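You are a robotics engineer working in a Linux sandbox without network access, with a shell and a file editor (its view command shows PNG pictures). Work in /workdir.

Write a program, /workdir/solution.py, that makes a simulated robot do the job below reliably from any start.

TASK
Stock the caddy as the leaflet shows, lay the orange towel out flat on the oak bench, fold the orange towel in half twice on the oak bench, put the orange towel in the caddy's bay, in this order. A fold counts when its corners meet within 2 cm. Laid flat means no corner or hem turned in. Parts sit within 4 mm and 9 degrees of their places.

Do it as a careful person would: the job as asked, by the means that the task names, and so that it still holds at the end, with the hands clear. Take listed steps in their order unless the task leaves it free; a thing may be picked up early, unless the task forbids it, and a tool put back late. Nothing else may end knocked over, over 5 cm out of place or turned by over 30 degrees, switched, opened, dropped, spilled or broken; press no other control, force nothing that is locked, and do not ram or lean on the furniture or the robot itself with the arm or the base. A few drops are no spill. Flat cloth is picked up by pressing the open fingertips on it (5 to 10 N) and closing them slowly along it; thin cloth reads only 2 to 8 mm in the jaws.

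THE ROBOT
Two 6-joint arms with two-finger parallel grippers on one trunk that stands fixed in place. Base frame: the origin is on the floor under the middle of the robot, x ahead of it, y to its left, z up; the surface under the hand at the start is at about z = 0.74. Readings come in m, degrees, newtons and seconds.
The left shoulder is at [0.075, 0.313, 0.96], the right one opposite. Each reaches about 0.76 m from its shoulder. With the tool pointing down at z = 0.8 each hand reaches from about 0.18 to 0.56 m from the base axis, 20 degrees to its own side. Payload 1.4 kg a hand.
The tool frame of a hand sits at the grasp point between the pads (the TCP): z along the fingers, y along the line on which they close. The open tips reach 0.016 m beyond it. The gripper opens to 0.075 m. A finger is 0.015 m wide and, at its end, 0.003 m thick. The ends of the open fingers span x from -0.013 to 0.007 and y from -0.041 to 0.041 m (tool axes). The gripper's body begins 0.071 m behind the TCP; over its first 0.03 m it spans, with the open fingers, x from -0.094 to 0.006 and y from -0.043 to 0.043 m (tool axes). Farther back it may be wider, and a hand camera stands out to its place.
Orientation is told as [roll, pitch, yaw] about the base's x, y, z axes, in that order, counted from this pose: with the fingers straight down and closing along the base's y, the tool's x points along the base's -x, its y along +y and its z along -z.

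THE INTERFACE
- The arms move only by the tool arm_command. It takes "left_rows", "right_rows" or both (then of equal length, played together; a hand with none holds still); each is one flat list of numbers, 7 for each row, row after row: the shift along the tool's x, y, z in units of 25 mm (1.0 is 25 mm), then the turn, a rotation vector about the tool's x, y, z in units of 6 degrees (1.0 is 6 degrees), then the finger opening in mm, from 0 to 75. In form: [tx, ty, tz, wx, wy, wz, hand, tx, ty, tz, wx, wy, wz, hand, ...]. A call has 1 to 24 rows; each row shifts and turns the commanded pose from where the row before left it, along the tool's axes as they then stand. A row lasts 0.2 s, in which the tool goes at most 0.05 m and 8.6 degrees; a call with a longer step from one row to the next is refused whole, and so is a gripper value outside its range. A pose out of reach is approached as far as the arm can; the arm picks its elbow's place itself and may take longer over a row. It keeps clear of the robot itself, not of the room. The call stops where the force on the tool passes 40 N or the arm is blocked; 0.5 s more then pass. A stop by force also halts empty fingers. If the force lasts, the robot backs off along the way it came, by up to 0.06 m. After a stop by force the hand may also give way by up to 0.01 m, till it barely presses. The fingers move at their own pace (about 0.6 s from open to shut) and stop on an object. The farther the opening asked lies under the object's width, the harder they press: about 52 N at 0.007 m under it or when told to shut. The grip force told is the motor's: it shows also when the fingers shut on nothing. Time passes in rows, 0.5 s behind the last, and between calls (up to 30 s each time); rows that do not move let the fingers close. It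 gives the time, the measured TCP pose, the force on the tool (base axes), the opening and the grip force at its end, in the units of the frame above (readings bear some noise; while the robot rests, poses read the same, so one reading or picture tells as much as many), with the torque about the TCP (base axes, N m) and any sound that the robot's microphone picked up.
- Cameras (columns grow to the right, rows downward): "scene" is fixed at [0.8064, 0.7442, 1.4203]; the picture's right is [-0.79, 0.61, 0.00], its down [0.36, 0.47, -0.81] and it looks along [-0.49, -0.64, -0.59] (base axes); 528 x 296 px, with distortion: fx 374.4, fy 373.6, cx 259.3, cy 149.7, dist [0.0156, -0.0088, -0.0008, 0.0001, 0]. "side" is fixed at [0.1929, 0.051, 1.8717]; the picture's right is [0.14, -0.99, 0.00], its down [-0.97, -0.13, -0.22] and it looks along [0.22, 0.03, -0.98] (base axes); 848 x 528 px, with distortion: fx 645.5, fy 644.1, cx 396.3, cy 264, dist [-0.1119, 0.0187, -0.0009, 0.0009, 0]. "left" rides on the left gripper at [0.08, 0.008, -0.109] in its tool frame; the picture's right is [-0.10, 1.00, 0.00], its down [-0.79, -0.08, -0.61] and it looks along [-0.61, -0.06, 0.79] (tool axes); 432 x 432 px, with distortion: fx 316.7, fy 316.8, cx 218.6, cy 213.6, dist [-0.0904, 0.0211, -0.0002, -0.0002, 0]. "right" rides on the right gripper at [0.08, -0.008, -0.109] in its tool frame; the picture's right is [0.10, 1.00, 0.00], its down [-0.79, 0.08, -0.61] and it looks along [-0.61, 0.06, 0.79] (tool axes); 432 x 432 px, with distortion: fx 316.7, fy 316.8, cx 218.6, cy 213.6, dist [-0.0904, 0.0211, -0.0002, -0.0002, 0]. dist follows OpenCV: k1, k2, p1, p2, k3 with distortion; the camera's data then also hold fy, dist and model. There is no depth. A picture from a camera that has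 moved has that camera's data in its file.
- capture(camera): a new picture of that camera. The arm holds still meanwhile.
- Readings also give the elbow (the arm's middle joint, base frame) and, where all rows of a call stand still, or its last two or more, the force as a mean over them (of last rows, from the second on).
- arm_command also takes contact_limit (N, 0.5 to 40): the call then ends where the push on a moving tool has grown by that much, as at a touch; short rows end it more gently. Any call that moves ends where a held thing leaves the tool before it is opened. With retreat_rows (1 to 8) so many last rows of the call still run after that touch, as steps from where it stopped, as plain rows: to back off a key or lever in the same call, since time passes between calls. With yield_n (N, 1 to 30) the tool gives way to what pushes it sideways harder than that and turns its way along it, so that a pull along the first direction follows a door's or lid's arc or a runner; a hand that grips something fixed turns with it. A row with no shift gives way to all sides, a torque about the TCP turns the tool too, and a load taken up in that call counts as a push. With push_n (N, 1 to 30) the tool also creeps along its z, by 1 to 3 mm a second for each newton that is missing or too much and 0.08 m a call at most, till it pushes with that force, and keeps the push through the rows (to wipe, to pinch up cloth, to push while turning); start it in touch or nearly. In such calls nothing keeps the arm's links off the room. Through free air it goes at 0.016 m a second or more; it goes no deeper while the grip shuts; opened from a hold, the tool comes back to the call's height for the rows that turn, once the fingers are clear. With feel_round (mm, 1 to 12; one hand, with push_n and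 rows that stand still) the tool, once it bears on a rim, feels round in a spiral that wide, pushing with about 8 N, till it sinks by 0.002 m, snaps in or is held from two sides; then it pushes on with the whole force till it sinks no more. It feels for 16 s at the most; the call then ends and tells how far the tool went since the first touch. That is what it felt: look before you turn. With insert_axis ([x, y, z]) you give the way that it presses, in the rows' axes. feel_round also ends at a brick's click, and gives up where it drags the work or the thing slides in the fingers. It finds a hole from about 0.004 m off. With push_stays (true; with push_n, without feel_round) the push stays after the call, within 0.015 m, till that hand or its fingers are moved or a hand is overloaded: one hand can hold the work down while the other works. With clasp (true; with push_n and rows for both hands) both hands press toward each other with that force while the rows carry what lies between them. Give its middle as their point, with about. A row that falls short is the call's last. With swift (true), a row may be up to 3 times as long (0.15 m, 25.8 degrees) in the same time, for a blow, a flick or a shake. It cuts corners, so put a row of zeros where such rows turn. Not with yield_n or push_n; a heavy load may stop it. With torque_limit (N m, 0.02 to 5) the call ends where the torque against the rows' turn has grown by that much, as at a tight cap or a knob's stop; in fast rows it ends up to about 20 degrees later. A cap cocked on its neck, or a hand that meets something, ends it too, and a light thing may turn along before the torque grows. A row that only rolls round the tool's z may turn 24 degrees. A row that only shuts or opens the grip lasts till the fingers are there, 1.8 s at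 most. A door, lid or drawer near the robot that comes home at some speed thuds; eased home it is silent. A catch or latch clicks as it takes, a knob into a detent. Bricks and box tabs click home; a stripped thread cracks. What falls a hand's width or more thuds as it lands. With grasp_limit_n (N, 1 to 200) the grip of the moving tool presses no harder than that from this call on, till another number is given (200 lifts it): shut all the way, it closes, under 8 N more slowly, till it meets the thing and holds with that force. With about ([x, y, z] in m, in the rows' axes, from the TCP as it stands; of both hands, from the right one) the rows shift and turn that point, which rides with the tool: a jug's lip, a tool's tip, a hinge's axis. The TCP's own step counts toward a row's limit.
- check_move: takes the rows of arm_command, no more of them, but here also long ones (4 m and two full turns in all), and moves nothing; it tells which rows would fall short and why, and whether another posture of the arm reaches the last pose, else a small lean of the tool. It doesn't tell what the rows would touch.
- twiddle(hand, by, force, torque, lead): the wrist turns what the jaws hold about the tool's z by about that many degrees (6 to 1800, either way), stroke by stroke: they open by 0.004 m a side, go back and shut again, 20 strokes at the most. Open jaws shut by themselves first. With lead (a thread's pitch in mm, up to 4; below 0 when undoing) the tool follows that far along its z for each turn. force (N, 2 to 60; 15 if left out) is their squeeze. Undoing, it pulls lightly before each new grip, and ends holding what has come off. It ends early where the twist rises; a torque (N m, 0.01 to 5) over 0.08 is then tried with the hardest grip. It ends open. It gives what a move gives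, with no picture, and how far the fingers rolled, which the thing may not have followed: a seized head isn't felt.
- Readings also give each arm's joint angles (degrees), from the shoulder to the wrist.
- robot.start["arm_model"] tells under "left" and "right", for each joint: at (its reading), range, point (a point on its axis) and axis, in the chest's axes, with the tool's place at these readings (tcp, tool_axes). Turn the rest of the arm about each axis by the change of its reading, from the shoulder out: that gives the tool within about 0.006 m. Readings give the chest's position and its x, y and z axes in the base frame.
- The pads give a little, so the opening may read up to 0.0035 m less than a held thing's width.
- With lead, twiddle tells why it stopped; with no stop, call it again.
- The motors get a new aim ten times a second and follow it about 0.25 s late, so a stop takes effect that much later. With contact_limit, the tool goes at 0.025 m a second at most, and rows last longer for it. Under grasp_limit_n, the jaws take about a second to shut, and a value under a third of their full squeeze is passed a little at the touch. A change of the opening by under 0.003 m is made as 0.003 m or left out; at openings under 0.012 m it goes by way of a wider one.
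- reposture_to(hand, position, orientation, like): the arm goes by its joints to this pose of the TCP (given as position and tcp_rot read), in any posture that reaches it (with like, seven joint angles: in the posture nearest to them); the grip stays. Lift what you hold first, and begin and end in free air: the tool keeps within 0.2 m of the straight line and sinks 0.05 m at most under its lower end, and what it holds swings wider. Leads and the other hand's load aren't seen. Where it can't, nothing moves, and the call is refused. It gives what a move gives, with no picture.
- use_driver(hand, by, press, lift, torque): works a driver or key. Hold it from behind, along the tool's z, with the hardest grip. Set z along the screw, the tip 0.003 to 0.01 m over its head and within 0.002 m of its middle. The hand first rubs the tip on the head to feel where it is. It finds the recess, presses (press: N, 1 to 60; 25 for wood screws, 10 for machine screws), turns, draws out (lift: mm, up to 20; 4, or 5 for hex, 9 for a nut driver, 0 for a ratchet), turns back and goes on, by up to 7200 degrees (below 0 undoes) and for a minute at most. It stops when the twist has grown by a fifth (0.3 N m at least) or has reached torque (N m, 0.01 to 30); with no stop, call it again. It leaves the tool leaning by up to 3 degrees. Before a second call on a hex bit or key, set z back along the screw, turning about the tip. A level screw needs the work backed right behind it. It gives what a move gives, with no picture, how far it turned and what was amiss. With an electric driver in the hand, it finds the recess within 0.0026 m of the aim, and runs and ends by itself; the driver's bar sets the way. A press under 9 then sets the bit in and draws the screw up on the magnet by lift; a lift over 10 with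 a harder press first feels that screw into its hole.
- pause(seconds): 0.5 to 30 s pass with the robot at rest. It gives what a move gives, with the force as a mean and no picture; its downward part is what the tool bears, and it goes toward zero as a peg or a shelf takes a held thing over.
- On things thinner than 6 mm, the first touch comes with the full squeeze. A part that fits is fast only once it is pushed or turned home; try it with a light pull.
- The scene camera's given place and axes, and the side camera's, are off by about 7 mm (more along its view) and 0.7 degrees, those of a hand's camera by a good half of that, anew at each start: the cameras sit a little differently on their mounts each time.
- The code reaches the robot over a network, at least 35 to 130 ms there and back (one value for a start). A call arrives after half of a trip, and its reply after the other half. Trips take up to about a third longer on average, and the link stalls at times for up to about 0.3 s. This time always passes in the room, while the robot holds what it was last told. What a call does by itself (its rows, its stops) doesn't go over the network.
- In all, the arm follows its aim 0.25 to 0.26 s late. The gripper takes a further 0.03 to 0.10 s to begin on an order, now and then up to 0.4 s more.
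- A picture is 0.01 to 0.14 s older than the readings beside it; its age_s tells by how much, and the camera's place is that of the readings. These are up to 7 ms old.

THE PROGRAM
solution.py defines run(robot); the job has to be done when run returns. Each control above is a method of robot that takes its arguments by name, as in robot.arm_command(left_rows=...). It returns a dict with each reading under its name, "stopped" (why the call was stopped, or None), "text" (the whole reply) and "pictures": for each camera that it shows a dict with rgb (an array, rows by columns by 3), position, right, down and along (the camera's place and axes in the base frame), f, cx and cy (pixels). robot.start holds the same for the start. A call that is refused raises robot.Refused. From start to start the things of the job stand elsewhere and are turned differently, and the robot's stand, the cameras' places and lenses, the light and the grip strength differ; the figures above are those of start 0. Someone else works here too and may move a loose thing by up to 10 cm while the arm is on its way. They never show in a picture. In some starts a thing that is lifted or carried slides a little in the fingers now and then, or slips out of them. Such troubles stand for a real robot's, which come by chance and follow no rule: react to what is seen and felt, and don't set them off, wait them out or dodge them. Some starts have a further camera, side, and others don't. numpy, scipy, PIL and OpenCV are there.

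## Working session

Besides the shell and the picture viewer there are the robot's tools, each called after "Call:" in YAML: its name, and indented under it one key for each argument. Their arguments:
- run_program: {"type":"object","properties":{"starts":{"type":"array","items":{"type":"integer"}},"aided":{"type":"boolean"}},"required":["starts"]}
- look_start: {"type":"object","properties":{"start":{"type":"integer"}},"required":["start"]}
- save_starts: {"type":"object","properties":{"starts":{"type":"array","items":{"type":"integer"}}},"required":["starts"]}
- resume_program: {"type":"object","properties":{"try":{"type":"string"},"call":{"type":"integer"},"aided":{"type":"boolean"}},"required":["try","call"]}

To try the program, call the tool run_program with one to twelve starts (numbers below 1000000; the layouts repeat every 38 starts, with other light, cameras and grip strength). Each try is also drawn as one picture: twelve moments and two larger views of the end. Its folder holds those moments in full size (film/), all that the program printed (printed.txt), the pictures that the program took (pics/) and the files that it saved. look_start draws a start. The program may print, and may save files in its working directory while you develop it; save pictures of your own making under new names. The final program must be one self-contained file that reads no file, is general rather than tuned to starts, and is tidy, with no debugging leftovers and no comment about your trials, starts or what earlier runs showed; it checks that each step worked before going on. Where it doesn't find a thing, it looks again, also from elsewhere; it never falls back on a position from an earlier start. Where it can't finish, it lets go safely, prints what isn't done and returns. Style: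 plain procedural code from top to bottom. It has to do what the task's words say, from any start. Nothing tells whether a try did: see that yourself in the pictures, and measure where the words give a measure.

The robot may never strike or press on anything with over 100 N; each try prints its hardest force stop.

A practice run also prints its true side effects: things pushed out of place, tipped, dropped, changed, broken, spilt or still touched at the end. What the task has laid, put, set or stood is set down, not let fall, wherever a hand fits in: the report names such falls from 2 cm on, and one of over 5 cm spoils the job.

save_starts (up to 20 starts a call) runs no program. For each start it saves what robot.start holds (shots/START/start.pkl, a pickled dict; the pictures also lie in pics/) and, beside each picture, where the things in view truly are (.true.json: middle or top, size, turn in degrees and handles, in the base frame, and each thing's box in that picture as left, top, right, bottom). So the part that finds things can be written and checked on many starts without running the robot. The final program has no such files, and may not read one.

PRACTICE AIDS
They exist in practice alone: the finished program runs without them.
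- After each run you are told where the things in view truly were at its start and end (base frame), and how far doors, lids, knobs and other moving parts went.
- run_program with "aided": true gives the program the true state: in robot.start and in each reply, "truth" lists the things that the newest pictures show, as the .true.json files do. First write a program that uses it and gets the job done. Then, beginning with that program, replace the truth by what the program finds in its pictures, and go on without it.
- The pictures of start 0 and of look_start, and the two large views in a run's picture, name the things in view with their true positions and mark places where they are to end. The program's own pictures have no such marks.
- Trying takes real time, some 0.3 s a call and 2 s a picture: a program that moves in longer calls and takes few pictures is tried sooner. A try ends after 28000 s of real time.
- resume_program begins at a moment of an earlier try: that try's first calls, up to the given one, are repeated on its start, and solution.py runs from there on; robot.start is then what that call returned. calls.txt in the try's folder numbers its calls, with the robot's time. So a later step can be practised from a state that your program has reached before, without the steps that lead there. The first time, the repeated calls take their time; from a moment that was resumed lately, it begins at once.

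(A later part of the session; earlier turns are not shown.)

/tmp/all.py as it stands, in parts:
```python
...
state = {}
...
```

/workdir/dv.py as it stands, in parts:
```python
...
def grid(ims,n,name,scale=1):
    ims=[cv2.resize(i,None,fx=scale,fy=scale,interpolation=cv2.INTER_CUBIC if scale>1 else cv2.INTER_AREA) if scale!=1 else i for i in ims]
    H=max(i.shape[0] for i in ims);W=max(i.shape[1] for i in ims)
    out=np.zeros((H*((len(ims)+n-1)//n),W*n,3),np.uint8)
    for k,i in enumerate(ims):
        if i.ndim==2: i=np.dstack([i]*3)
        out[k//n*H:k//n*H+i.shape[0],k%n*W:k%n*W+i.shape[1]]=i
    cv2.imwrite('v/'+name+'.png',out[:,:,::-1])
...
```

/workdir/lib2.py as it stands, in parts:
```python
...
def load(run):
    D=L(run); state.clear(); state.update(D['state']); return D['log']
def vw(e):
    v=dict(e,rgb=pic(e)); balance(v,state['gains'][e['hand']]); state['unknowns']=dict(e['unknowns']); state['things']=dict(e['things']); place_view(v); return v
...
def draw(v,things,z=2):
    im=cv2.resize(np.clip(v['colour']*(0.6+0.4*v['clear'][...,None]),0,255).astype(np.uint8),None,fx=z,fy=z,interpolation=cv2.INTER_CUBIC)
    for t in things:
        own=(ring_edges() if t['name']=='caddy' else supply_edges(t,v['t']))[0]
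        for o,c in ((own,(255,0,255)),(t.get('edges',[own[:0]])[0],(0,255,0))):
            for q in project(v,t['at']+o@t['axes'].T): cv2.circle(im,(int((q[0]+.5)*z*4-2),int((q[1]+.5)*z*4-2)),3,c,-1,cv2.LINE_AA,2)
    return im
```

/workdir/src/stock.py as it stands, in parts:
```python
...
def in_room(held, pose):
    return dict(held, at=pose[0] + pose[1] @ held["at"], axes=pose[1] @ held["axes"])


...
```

```bash
cd /workdir; for s in 0 2 3 4 8 9 10 12 16 21 35 36; do echo "== $s $(grep -c ' rim ' runs/013_start$s/log.txt) rims; $(grep -E 'STOCK.*False|LOST|ASIDE|MOVED|END|UPDATE' runs/013_start$s/log.txt | cut -c1-110 | head -12)"; done
```

```text
== 0 0 rims; 613 #85 END real 1067 cpu 46
== 2 1 rims; 624 #86 END real 1026 cpu 38
== 3 1 rims; 597 #85 END real 1043 cpu 44
== 4 2 rims; 47 #16 STOCK yellow False
578 #78 END real 1001 cpu 48
== 8 0 rims; 608 #85 END real 1051 cpu 44
== 9 6 rims; 398 #70 STOCK red False
697 #110 END real 1215 cpu 52
== 10 0 rims; 600 #87 END real 1020 cpu 54
== 12 0 rims; 647 #88 END real 1066 cpu 48
== 16 35 rims; 187 #34 UPDATE red m1.00 n54 err[ 3.8 16.3  0.1] tilt 0 [0.399 0.342 0.744]
960 #124 ASIDE green right
1021 #131 END real 1750 cpu 56
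== 21 0 rims; 89 #21 UPDATE red m0.85 n80 err[ 5.2 14.7  0.4] tilt 0 [0.421 0.32  0.744]
591 #85 END real 995 cpu 49
== 35 8 rims; 687 #93 END real 1192 cpu 51
== 36 8 rims; 97 #21 UPDATE red m0.82 n62 err[11.3 23.8  0.6] tilt 0 [0.422 0.305 0.744]
97 #21 UPDATE blue m1.00 n52 err[12.4 25.1  0.4] tilt 0 [0.496 0.32  0.744]
97 #21 UPDATE pink m1.00 n55 err[ 6.6 16.7  0.3] tilt 0 [0.38  0.224 0.744]
97 #21 UPDATE green m1.00 n41 err[ 5.2 20.7  0.3] tilt 0 [0.328 0.288 0.744]
141 #26 UPDATE red m0.99 n124 err[0.2 2.1 0.5] tilt 0 [0.432 0.323 0.744]
141 #26 UPDATE blue m0.96 n73 err[0.2 2.5 0.5] tilt 0 [0.506 0.336 0.744]
141 #26 UPDATE pink m0.78 n47 err[0.1 0.4 0.1] tilt 0 [0.386 0.235 0.744]
267 #41 UPDATE blue m0.98 n82 err[10.7 16.7  0.1] tilt 0 [0.496 0.32  0.744]
267 #41 UPDATE pink m1.00 n57 err[ 5.7 11.7 -0. ] tilt 0 [0.38  0.223 0.744]
485 #65 UPDATE green m1.00 n37 err[-0.3  0.3  0. ] tilt 0 [0.332 0.299 0.744]
805 #141 STOCK purple False
836 #145 MOVED purple lube bottle [0.286, -0.136, 0.753] [0.288, -0.12, 0.754] 90
```

```bash
cd /workdir && sed -n '/survey/,/#26/p' runs/013_start36/log.txt | cut -c1-190 | grep -v nudge | head -40
```

```text
45 #15 survey True {'caddy': 'err[-0.9 -1.   0. ] tilt 0', 'yellow': 'err[2.1 1.6 0. ] tilt 0', 'white': 'err[0.8 1.  0. ] tilt 0', 'red': 'err[1.1 1.9 0. ] tilt 0', 'blue': 'err[1.1 2.  0. 
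45 #15 plan left yellow 13.0 (20, 0.066, 14.2, 16.0, 0.0093)
45 #15 plan right yellow 12.7 (50, 0.058, 14.7, 15.6, 0.0142)
45 #15 travel l 0.0 0.001 [0.074 0.03 ]
58 #15 move l 19  [0.4968 0.2865 0.9026] [ 2.4 -0.7 -2.9] 53.0  
58 #16 pick yellow m0.67 n54 err[1.3 0.1 0.1] tilt 0
58 #16 travel l 0.0 0.003 [0.026 0.023]
60 #16 move l 3  [0.4992 0.2604 0.8889] [-3.7  0.6 -0. ] 53.0  
60 #17 again yellow m0.72 n70 err[0.7 1.7 0.4] tilt 0
62 #17 move l 6  [0.5009 0.2487 0.8052] [-6.8 -0.  -5.2] 53.0  
67 #17 gripped yellow 0.025
68 #17 move l 5  [0.5087 0.2487 0.8385] [1.3 0.1 0.2] 25.0  
68 #18 carried yellow err[1.3 1.3 0.9] tilt 1 tool [-1.  0.] 25.0
68 #18 held left yellow (0.9, array([-0.6,  0.5,  1.1])) m0.90 n35 err[0.8 1.7 2. ] tilt 1
68 #18 travel l 0.06 0.008 [0.023 0.03 ]
75 #18 move l 26  [ 0.3192 -0.1595  0.8324] [-1.1  0.7 -0.2] 25.0  
75 #19 carried yellow err[-0.4  2.   0.1] tilt 0 tool [ 0. -0.] 25.0
75 #19 held left yellow (0.8, array([-0.5,  0.2,  0.2])) m0.80 n45 err[-0.7  2.3  0.3] tilt 0
77 #19 move l 5  [ 0.32   -0.1604  0.8131] [-0.5  0.1 -0.3] 25.0  
82 #19 down yellow [-0.6 -0.4  0.5]
87 #19 move l 7  [ 0.3142 -0.1491  0.8797] [ 1.8 -1.3  1.9] 45.0  
87 #20 stood yellow m0.86 n91 err[0.7 1.7 0.6] tilt 0
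87 #20 plan right yellow 12.7 (50, 0.058, 14.7, 15.6, 0.0142)
87 #20 travel l 0.0 0.011 [0.017 0.075]
93 #20 move l 21  [0.2895 0.3913 0.9703] [-0.5  1.3  0.3] 45.0  
93 #20 travel r 0.0 0.028 [0.074 0.061]
97 #20 move r 18  [ 0.3036 -0.2144  0.9091] [-3.1  0.8  1.1] 53.0  
97 #21 pick yellow m0.65 n69 err[ 0.6  1.6 -0.1] tilt 0
97 #21 UPDATE red m0.82 n62 err[11.3 23.8  0.6] tilt 0 [0.422 0.305 0.744]
97 #21 UPDATE blue m1.00 n52 err[12.4 25.1  0.4] tilt 0 [0.496 0.32  0.744]
97 #21 UPDATE pink m1.00 n55 err[ 6.6 16.7  0.3] tilt 0 [0.38  0.224 0.744]
97 #21 UPDATE green m1.00 n41 err[ 5.2 20.7  0.3] tilt 0 [0.328 0.288 0.744]
97 #21 travel r 0.0 0.003 [0.059 0.021]
99 #21 move r 7  [ 0.3118 -0.1946  0.8717] [ 1.  -0.8  1.3] 53.0  
99 #22 again yellow m0.91 n73 err[-0.1 -0.4  0.5] tilt 0
102 #22 move r 7  [ 0.316  -0.1629  0.7952] [-3.8  0.6 -3.3] 53.0  
105 #22 gripped yellow 0.0262
107 #22 move r 5  [ 0.3238 -0.1642  0.8296] [ 3.8 -0.8  2.5] 26.2  
107 #23 carried yellow err[-1.1  1.2  1.7] tilt 1 tool [-0. -2.] 26.2
107 #23 held right yellow (0.53, array([ 0.5, -0.9, -0.9])) m0.53 n27 err[-0.6  0.4  0.8] tilt 1
```

```bash
cd /workdir && sed -n '/STOCK white/,/STOCK red/p' runs/013_start9/log.txt | cut -c1-150 | grep -v nudge | grep -v ' move \| travel ' | head -70
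```

```text
195 #36 STOCK white True
198 #36 plan left red 13.7 (50, 0.056, 15.1, 16.0, 0.0138)
198 #36 plan right red 13.5 (50, 0.056, 16.0, 16.0, 0.0138)
202 #37 pick red m0.99 n125 err[ 0.2 -1.   0.2] tilt 0
205 #38 again red m0.93 n87 err[ 0.5  0.1 -0.4] tilt 0
209 #38 gripped red 0.0436
211 #39 carried red err[ 2.6 -0.9  2.7] tilt 1 tool [ 0. -1.] 40.3
211 #39 held left red None 
218 #40 carried red err[ 2.8 -2.6  2. ] tilt 2 tool [1. 1.] 40.3
218 #40 held left red None 
226 #40 down red [ 6.2 -9.   2. ]
230 #41 stood red m0.86 n65 err[-0.1 -0.8  0. ] tilt 0
230 #41 plan right red 13.5 (50, 0.056, 16.0, 16.0, 0.0138)
238 #42 pick red m1.00 n125 err[ 0.8 -0.5  0.1] tilt 0
241 #43 again red m0.97 n83 err[ 1.3 -0.8  0.4] tilt 0
245 #43 gripped red 0.0432
247 #44 carried red err[1.2 0.8 4.1] tilt 1 tool [-0. -0.] 38.2
247 #44 held right red None 
254 #45 carried red err[1.5 0.1 2.8] tilt 2 tool [-0.  1.] 38.2
254 #45 held right red None 
254 #45 hover red m0.97 n148 err[-0.2 -1.9 -0.3] tilt 0
265 #45 in [ 6.2 -0.  -1.5] 9
265 #46 carried red err[-0.8 -0.3  1.8] tilt 7 tool [ 0. -1.] 38.5
265 #46 held right red None 
265 #46 hover red m0.97 n165 err[-0.6 -1.6 -1.1] tilt 0
265 #46 rim red -0.1 [ 6.7 -0.4 -0.9] miss[ 4.3 -1.6 -3. ] tilt 7
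273 #46 in [ 6.8 -0.8 -2.3] 5
273 #47 carried red err[-2.7  0.1  2.6] tilt 21 tool [ 0. -1.] 38.5
273 #47 held right red None 
273 #47 hover red m0.94 n161 err[-0.3 -2.  -0.9] tilt 0
273 #47 rim red 1.2 [ 4.7 -0.5 -1.6] miss[ 7.3 -2.6 -5. ] tilt 21
281 #47 in [ 5.7 -0.3 -2.8] 5
281 #48 carried red err[-5.9 -1.   3.4] tilt 27 tool [ 0. -1.] 38.5
281 #48 held right red None 
281 #48 hover red m0.94 n159 err[-0.5 -2.4 -0.8] tilt 0
281 #48 rim red 1.7 [ 4.9 -0.1 -1.9] miss[11.3 -1.6 -6. ] tilt 27
292 #48 in [ 7.7  0.3 -2.3] 7
292 #49 carried red err[-8.1 -0.   4.7] tilt 29 tool [ 0. -1.] 38.5
292 #49 held right red None 
292 #49 hover red m0.95 n160 err[-0.2 -1.4 -1. ] tilt 0
292 #49 rim red 1.1 [ 4.6 -0.9 -1.3] miss[12.3 -1.6 -7. ] tilt 29
302 #49 in [ 7.   0.7 -1.7] 7
302 #50 carried red err[-10.1  -0.3   5.1] tilt 33 tool [ 0. -1.] 38.5
302 #50 held right red None 
302 #50 hover red m0.98 n163 err[-0.2 -1.3 -1. ] tilt 0
302 #50 rim red 0.7 [ 6.1  2.5 -1.3] miss[15.3  1.4 -7. ] tilt 33
313 #50 in [ 9.1  0.  -4.4] 8
313 #51 carried red err[-11.6  -2.2   6.5] tilt 39 tool [ 0. -1.] 38.2
313 #51 held right red None 
313 #51 hover red m0.97 n163 err[-0.6 -2.9 -1.1] tilt 0
313 #51 rim red 3.1 [ 4.8 -0.9 -2.4] miss[ 18.3  -1.6 -11. ] tilt 39
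323 #51 in [ 7.9 -0.5 -6.8] 7
326 #51 floor red [ 16.1  -0.3 -13.1]
330 #52 left in red miss[ 29.3  -0.6 -18. ] tilt 36 None
334 #53 left in red miss[ 29.3  -0.6 -18. ] tilt 36 None
337 #54 left in red miss[ 29.3  -0.6 -18. ] tilt 36 None
398 #70 STOCK red False
```

```bash
cd /workdir && sed -n '/^254 #45 hover/,/^265 #45 in/p' runs/013_start9/log.txt | cut -c1-120; for s in 16 35 36; do echo == $s; grep -E ' rim | in \[|plan right|STOCK|floor' runs/013_start$s/log.txt | cut -c1-110 | awk '/plan right/{p=$0;next} /STOCK/{next} / rim /{if(p){print p;p=""}; n++; if(n<=9)print}'; done
```

```text
254 #45 hover red m0.97 n148 err[-0.2 -1.9 -0.3] tilt 0
256 #45 move r 4  [ 0.5315 -0.2915  0.834 ] [0.2 1.  0. ] 38.2  
257 #45 nudge r [-0.3 -1.  -2.8] [ 0.6  0.1 -2.9] [0.6 0.  1.1] 
258 #45 nudge r [-0.9 -1.1 -2.8] [-0.7  0.1 -2.3] [0.1 0.7 0.9] 
259 #45 nudge r [-0.2 -1.1 -2.8] [ 0.5 -0.4 -2.6] [0.  0.  1.1] 
260 #45 nudge r [-0.8 -0.8 -0.5] [-1.5 -1.9 -1.4] [0.1 0.3 1.8] 
261 #45 nudge r [ 0.8  1.4 -0.5] [-0.   1.  -0.1] [ 0.4 -0.1  0.5] 
262 #45 nudge r [ 0.8  0.3 -2.8] [ 0.9  0.  -1.7] [-0.5  0.1  0.7] 
263 #45 nudge r [-0.2  0.3 -2.8] [ 1.7  0.2 -0.8] [-1.3  0.5  2.4] 
264 #45 nudge r [-0.   0.  -2.8] [ 1.7  0.2 -0.9] [-1.1  0.1  1.1] 
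265 #45 nudge r [-0.  -0.  -2.8] [ 1.5 -0.  -0.7] [-0.5 -0.4  1.3] 
265 #45 in [ 6.2 -0.  -1.5] 9
== 16
80 #20 plan right yellow 15.0 (40, 0.058, 16.0, 16.0, 0.0106)
111 #25 rim yellow 2.3 [-1.2  1.4 -0.6] miss[ 0.3 -0.9 -2. ] tilt 1
120 #26 rim yellow 0.4 [-1.2  0.1 -0.6] miss[ 1.3 -0.9 -1. ] tilt 2
129 #27 rim yellow -0.6 [ 8.8 -3.9 -0.4] miss[ 8.3 -3.9  0. ] tilt 1
178 #33 plan right white 10.7 (50, 0.066, 14.9, 13.6, 0.0298)
215 #38 rim white 1.7 [-0.   2.6 -1.2] miss[-1.2 -1.1 -2. ] tilt 1
226 #39 rim white -0.8 [ 3.1 -4.1 -0.4] miss[ 0.8 -6.1  0. ] tilt 1
236 #40 rim white -0.5 [ 3.9 -3.4 -0.7] miss[ 0.8 -5.1  0. ] tilt 1
296 #46 plan right red 11.7 (30, 0.064, 16.0, 14.7, 0.0065)
331 #51 rim red 2.5 [-0.9 -2.  -0.3] miss[-0.4  1.6 -1. ] tilt 2
341 #52 rim red -0.7 [ 1.3  0.7 -0.4] miss[2.6 3.6 0. ] tilt 2
355 #53 rim red -0.1 [ 2.3  1.3 -0.3] miss[2.6 3.6 0. ] tilt 3
410 #59 plan right blue 11.4 (30, 0.082, 16.0, 14.1, 0.0181)
690 #94 plan right green 9.8 (50, 0.058, 14.7, 15.6, 0.0461)
== 35
87 #20 plan right yellow 14.9 (40, 0.058, 16.0, 16.0, 0.0106)
119 #25 rim yellow 0.6 [1.  1.7 0.8] miss[ 4.4  0.9 -0. ] tilt 1
127 #26 rim yellow 0.8 [3.  2.  1.1] miss[ 7.4  0.9 -0. ] tilt 1
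138 #27 rim yellow 0.7 [5.1 1.9 1. ] miss[10.4  1.9 -0. ] tilt 1
147 #28 rim yellow 0.5 [-4.2 -1.   1. ] miss[ 3.4 -0.1 -1. ] tilt 1
158 #29 rim yellow 0.5 [5.5 4.1 1.2] miss[11.4  3.9 -0. ] tilt 1
166 #30 rim yellow 0.3 [-4.  -2.2  1.1] miss[ 4.4 -1.1 -1. ] tilt 2
181 #31 rim yellow -0.1 [6.1 1.4 1.1] miss[12.4  1.9 -0. ] tilt 1
312 #47 plan right red 13.2 (50, 0.056, 16.0, 16.0, 0.0138)
348 #52 rim red 2.0 [ 0.3 -0.   0.5] miss[5.2 1.4 0. ] tilt 3
== 36
257 #40 plan right red 12.1 (50, 0.056, 14.7, 14.7, 0.0138)
302 #45 rim red 0.2 [ 1.1 -2.6 -0.4] miss[-2.6 -2.6 -1. ] tilt 3
311 #46 rim red -0.1 [ 4.1 -0.2 -0.2] miss[ 0.4 -0.6 -1. ] tilt 4
324 #47 rim red 1.2 [ 2.3 -2.7 -1.1] miss[-0.6 -3.6 -2. ] tilt 6
336 #48 rim red -0.1 [ 0.6  0.9 -0.6] miss[-1.6 -0.6 -1. ] tilt 7
349 #49 rim red 1.5 [ 4.3 -0.6 -1.1] miss[ 2.4 -3.6 -3. ] tilt 10
358 #50 rim red 1.1 [ 2.1 -0.4 -0.9] miss[ 1.4 -5.6 -3. ] tilt 11
416 #57 plan right blue 12.5 (20, 0.082, 16.0, 13.8, 0.0167)
456 #63 rim blue 0.3 [ 1.5 -1.  -0.3] miss[ 0.5 -1.9  0. ] tilt 1
513 #70 plan right pink 14.0 (40, 0.056, 16.0, 16.0, 0.0149)
544 #75 rim pink 0.8 [ 4.3 -1.7 -0.4] miss[ 3.1 -3.7 -0. ] tilt 2
```

```bash
cd /workdir && cat prof.py | cut -c1-330; sed -n '/^87 #20 plan right yellow/,/STOCK yellow/p' runs/013_start35/log.txt | grep -E 'carried|held|hover| in |gripped|again|floor|left in' | cut -c1-130 | head -24; cat > t21.py <<'E'
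exec(open('lib2.py').read())
import sys
ims=[]
for a in sys.argv[1:]:
    run,k=a.split(':'); D=load(run); e=D[int(k)]; v=vw(e)
    th=[state['things']['caddy']]+([in_room(e['held'],v['tool'])] if e['held'] else [])
    ims.append(draw(v,th,2))
grid(ims,2,'a',0.85)
E
OMP_NUM_THREADS=1 python t21.py 013_start35:23 013_start35:24 013_start16:37 013_start36:44
```

```text
    "yellow": [(0, 10, "yellow"), (4, 11.3, "yellow"), (63, 12, "yellow"), (77, 11.6, None), (102.2, 16.2, "black"), (108, 9.7, "black"), (108, 0, "black")],
    "white": [(0, 14.5, None), (34.2, 14.9, None), (62.2, 15, "teal"), (64, 15.8, None), (86, 15.9, "white"), (86, 0, "white")],
    "red": [(0, 19, "red"), (25.7, 20.5, "red"), (40.9, 24.4, "red"), (56.8, 24.9, "red"), (73.5, 20.4, "red"), (82.7, 13, "red"), (89.6, 5.5, "red"), (128, 2, "black"), (128, 0, "black")],
    "blue": [(0, 16, "blue"), (3, 17.5, "blue"), (34.7, 17.8, "blue"), (70.8, 17.8, None), (83.9, 17.7, "blue"), (93.9, 11.6, "blue"), (96.8, 10.4, "blue"), (128, 10.2, "white"), (128, 0, "white")],
    "pink": [(0, 7.5, "pink"), (4, 9, "pink"), (29.9, 10.1, "pink"), (59.6, 10.5, "pink"), (65.7, 7, "pink"), (65.7, 0, "pink")],
    "purple": [(0, 12, "purple"), (3, 13, "purple"), (29.9, 13.4, "purple"), (49.8, 13.5, None), (52.6, 13.4, "purple"), (58.4, 8.5, "purple"), (69.4, 7.9, "purple"), (84, 3.4, "purple"), (84, 0, "purple")],
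    "green": [(0, 23, "green"), (3, 24.3, "green"), (39, 25, "green"), (39.5, 25.8, "green"), (56, 25.8, "green"), (56, 0, "green")],
97 #22 again yellow m0.97 n92 err[-0.2 -2.9  0.8] tilt 0
104 #22 gripped yellow 0.0255
105 #23 carried yellow err[-0.7 -2.5  0. ] tilt 1 tool [-1. -1.] 25.5
105 #23 held right yellow (0.54, array([-0. ,  0.3,  0.2])) m0.54 n28 err[-0.9 -2.3  0.2] tilt 1
110 #24 carried yellow err[-2.3 -0.4 -0.6] tilt 1 tool [-1.  0.] 25.5
110 #24 held right yellow (0.77, array([-0.7, -0.7,  0.1])) m0.77 n39 err[-2.8 -1.1 -0.5] tilt 1
110 #24 hover yellow m1.00 n49 err[-0.  -3.7  0.5] tilt 0
119 #24 in [ 3.3  1.9 -1.3] 7
119 #25 carried yellow err[-2.2 -2.5 -1.1] tilt 1 tool [ 0. -1.] 25.5
119 #25 held right yellow (0.63, array([-0.7, -0.4,  0.1])) m0.63 n32 err[-2.7 -3.  -1.1] tilt 1
119 #25 hover yellow m0.96 n65 err[ 0.  -3.6 -0.1] tilt 0
127 #25 in [4.4 1.5 1.2] 5
127 #26 carried yellow err[-3.1 -3.6 -0.6] tilt 1 tool [ 0. -1.] 25.5
127 #26 held right yellow (0.67, array([-0.6, -0.2, -0.3])) m0.67 n33 err[-3.6 -3.9 -0.9] tilt 1
127 #26 hover yellow m0.97 n58 err[ 0.1 -4.8  0.1] tilt 0
138 #26 in [4.2 2.1 1.1] 7
138 #27 carried yellow err[-4.9 -4.3 -0.1] tilt 1 tool [ 0. -1.] 25.5
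138 #27 held right yellow (0.66, array([-0.4, -0. , -0.4])) m0.66 n34 err[-5.2 -4.4 -0.5] tilt 1
138 #27 hover yellow m0.98 n53 err[-0.6 -4.4  0.1] tilt 0
147 #27 in [-0.6 -0.3 -0. ] 6
147 #28 carried yellow err[-5.  -5.5  0.2] tilt 1 tool [-0.  0.] 25.5
147 #28 held right yellow (0.58, array([-0.1, -0. , -0.4])) m0.58 n29 err[-5.1 -5.6 -0.2] tilt 1
147 #28 hover yellow m0.94 n70 err[ 0.8 -4.4 -0.2] tilt 0
158 #28 in [5.6 2.3 1.7] 8
```

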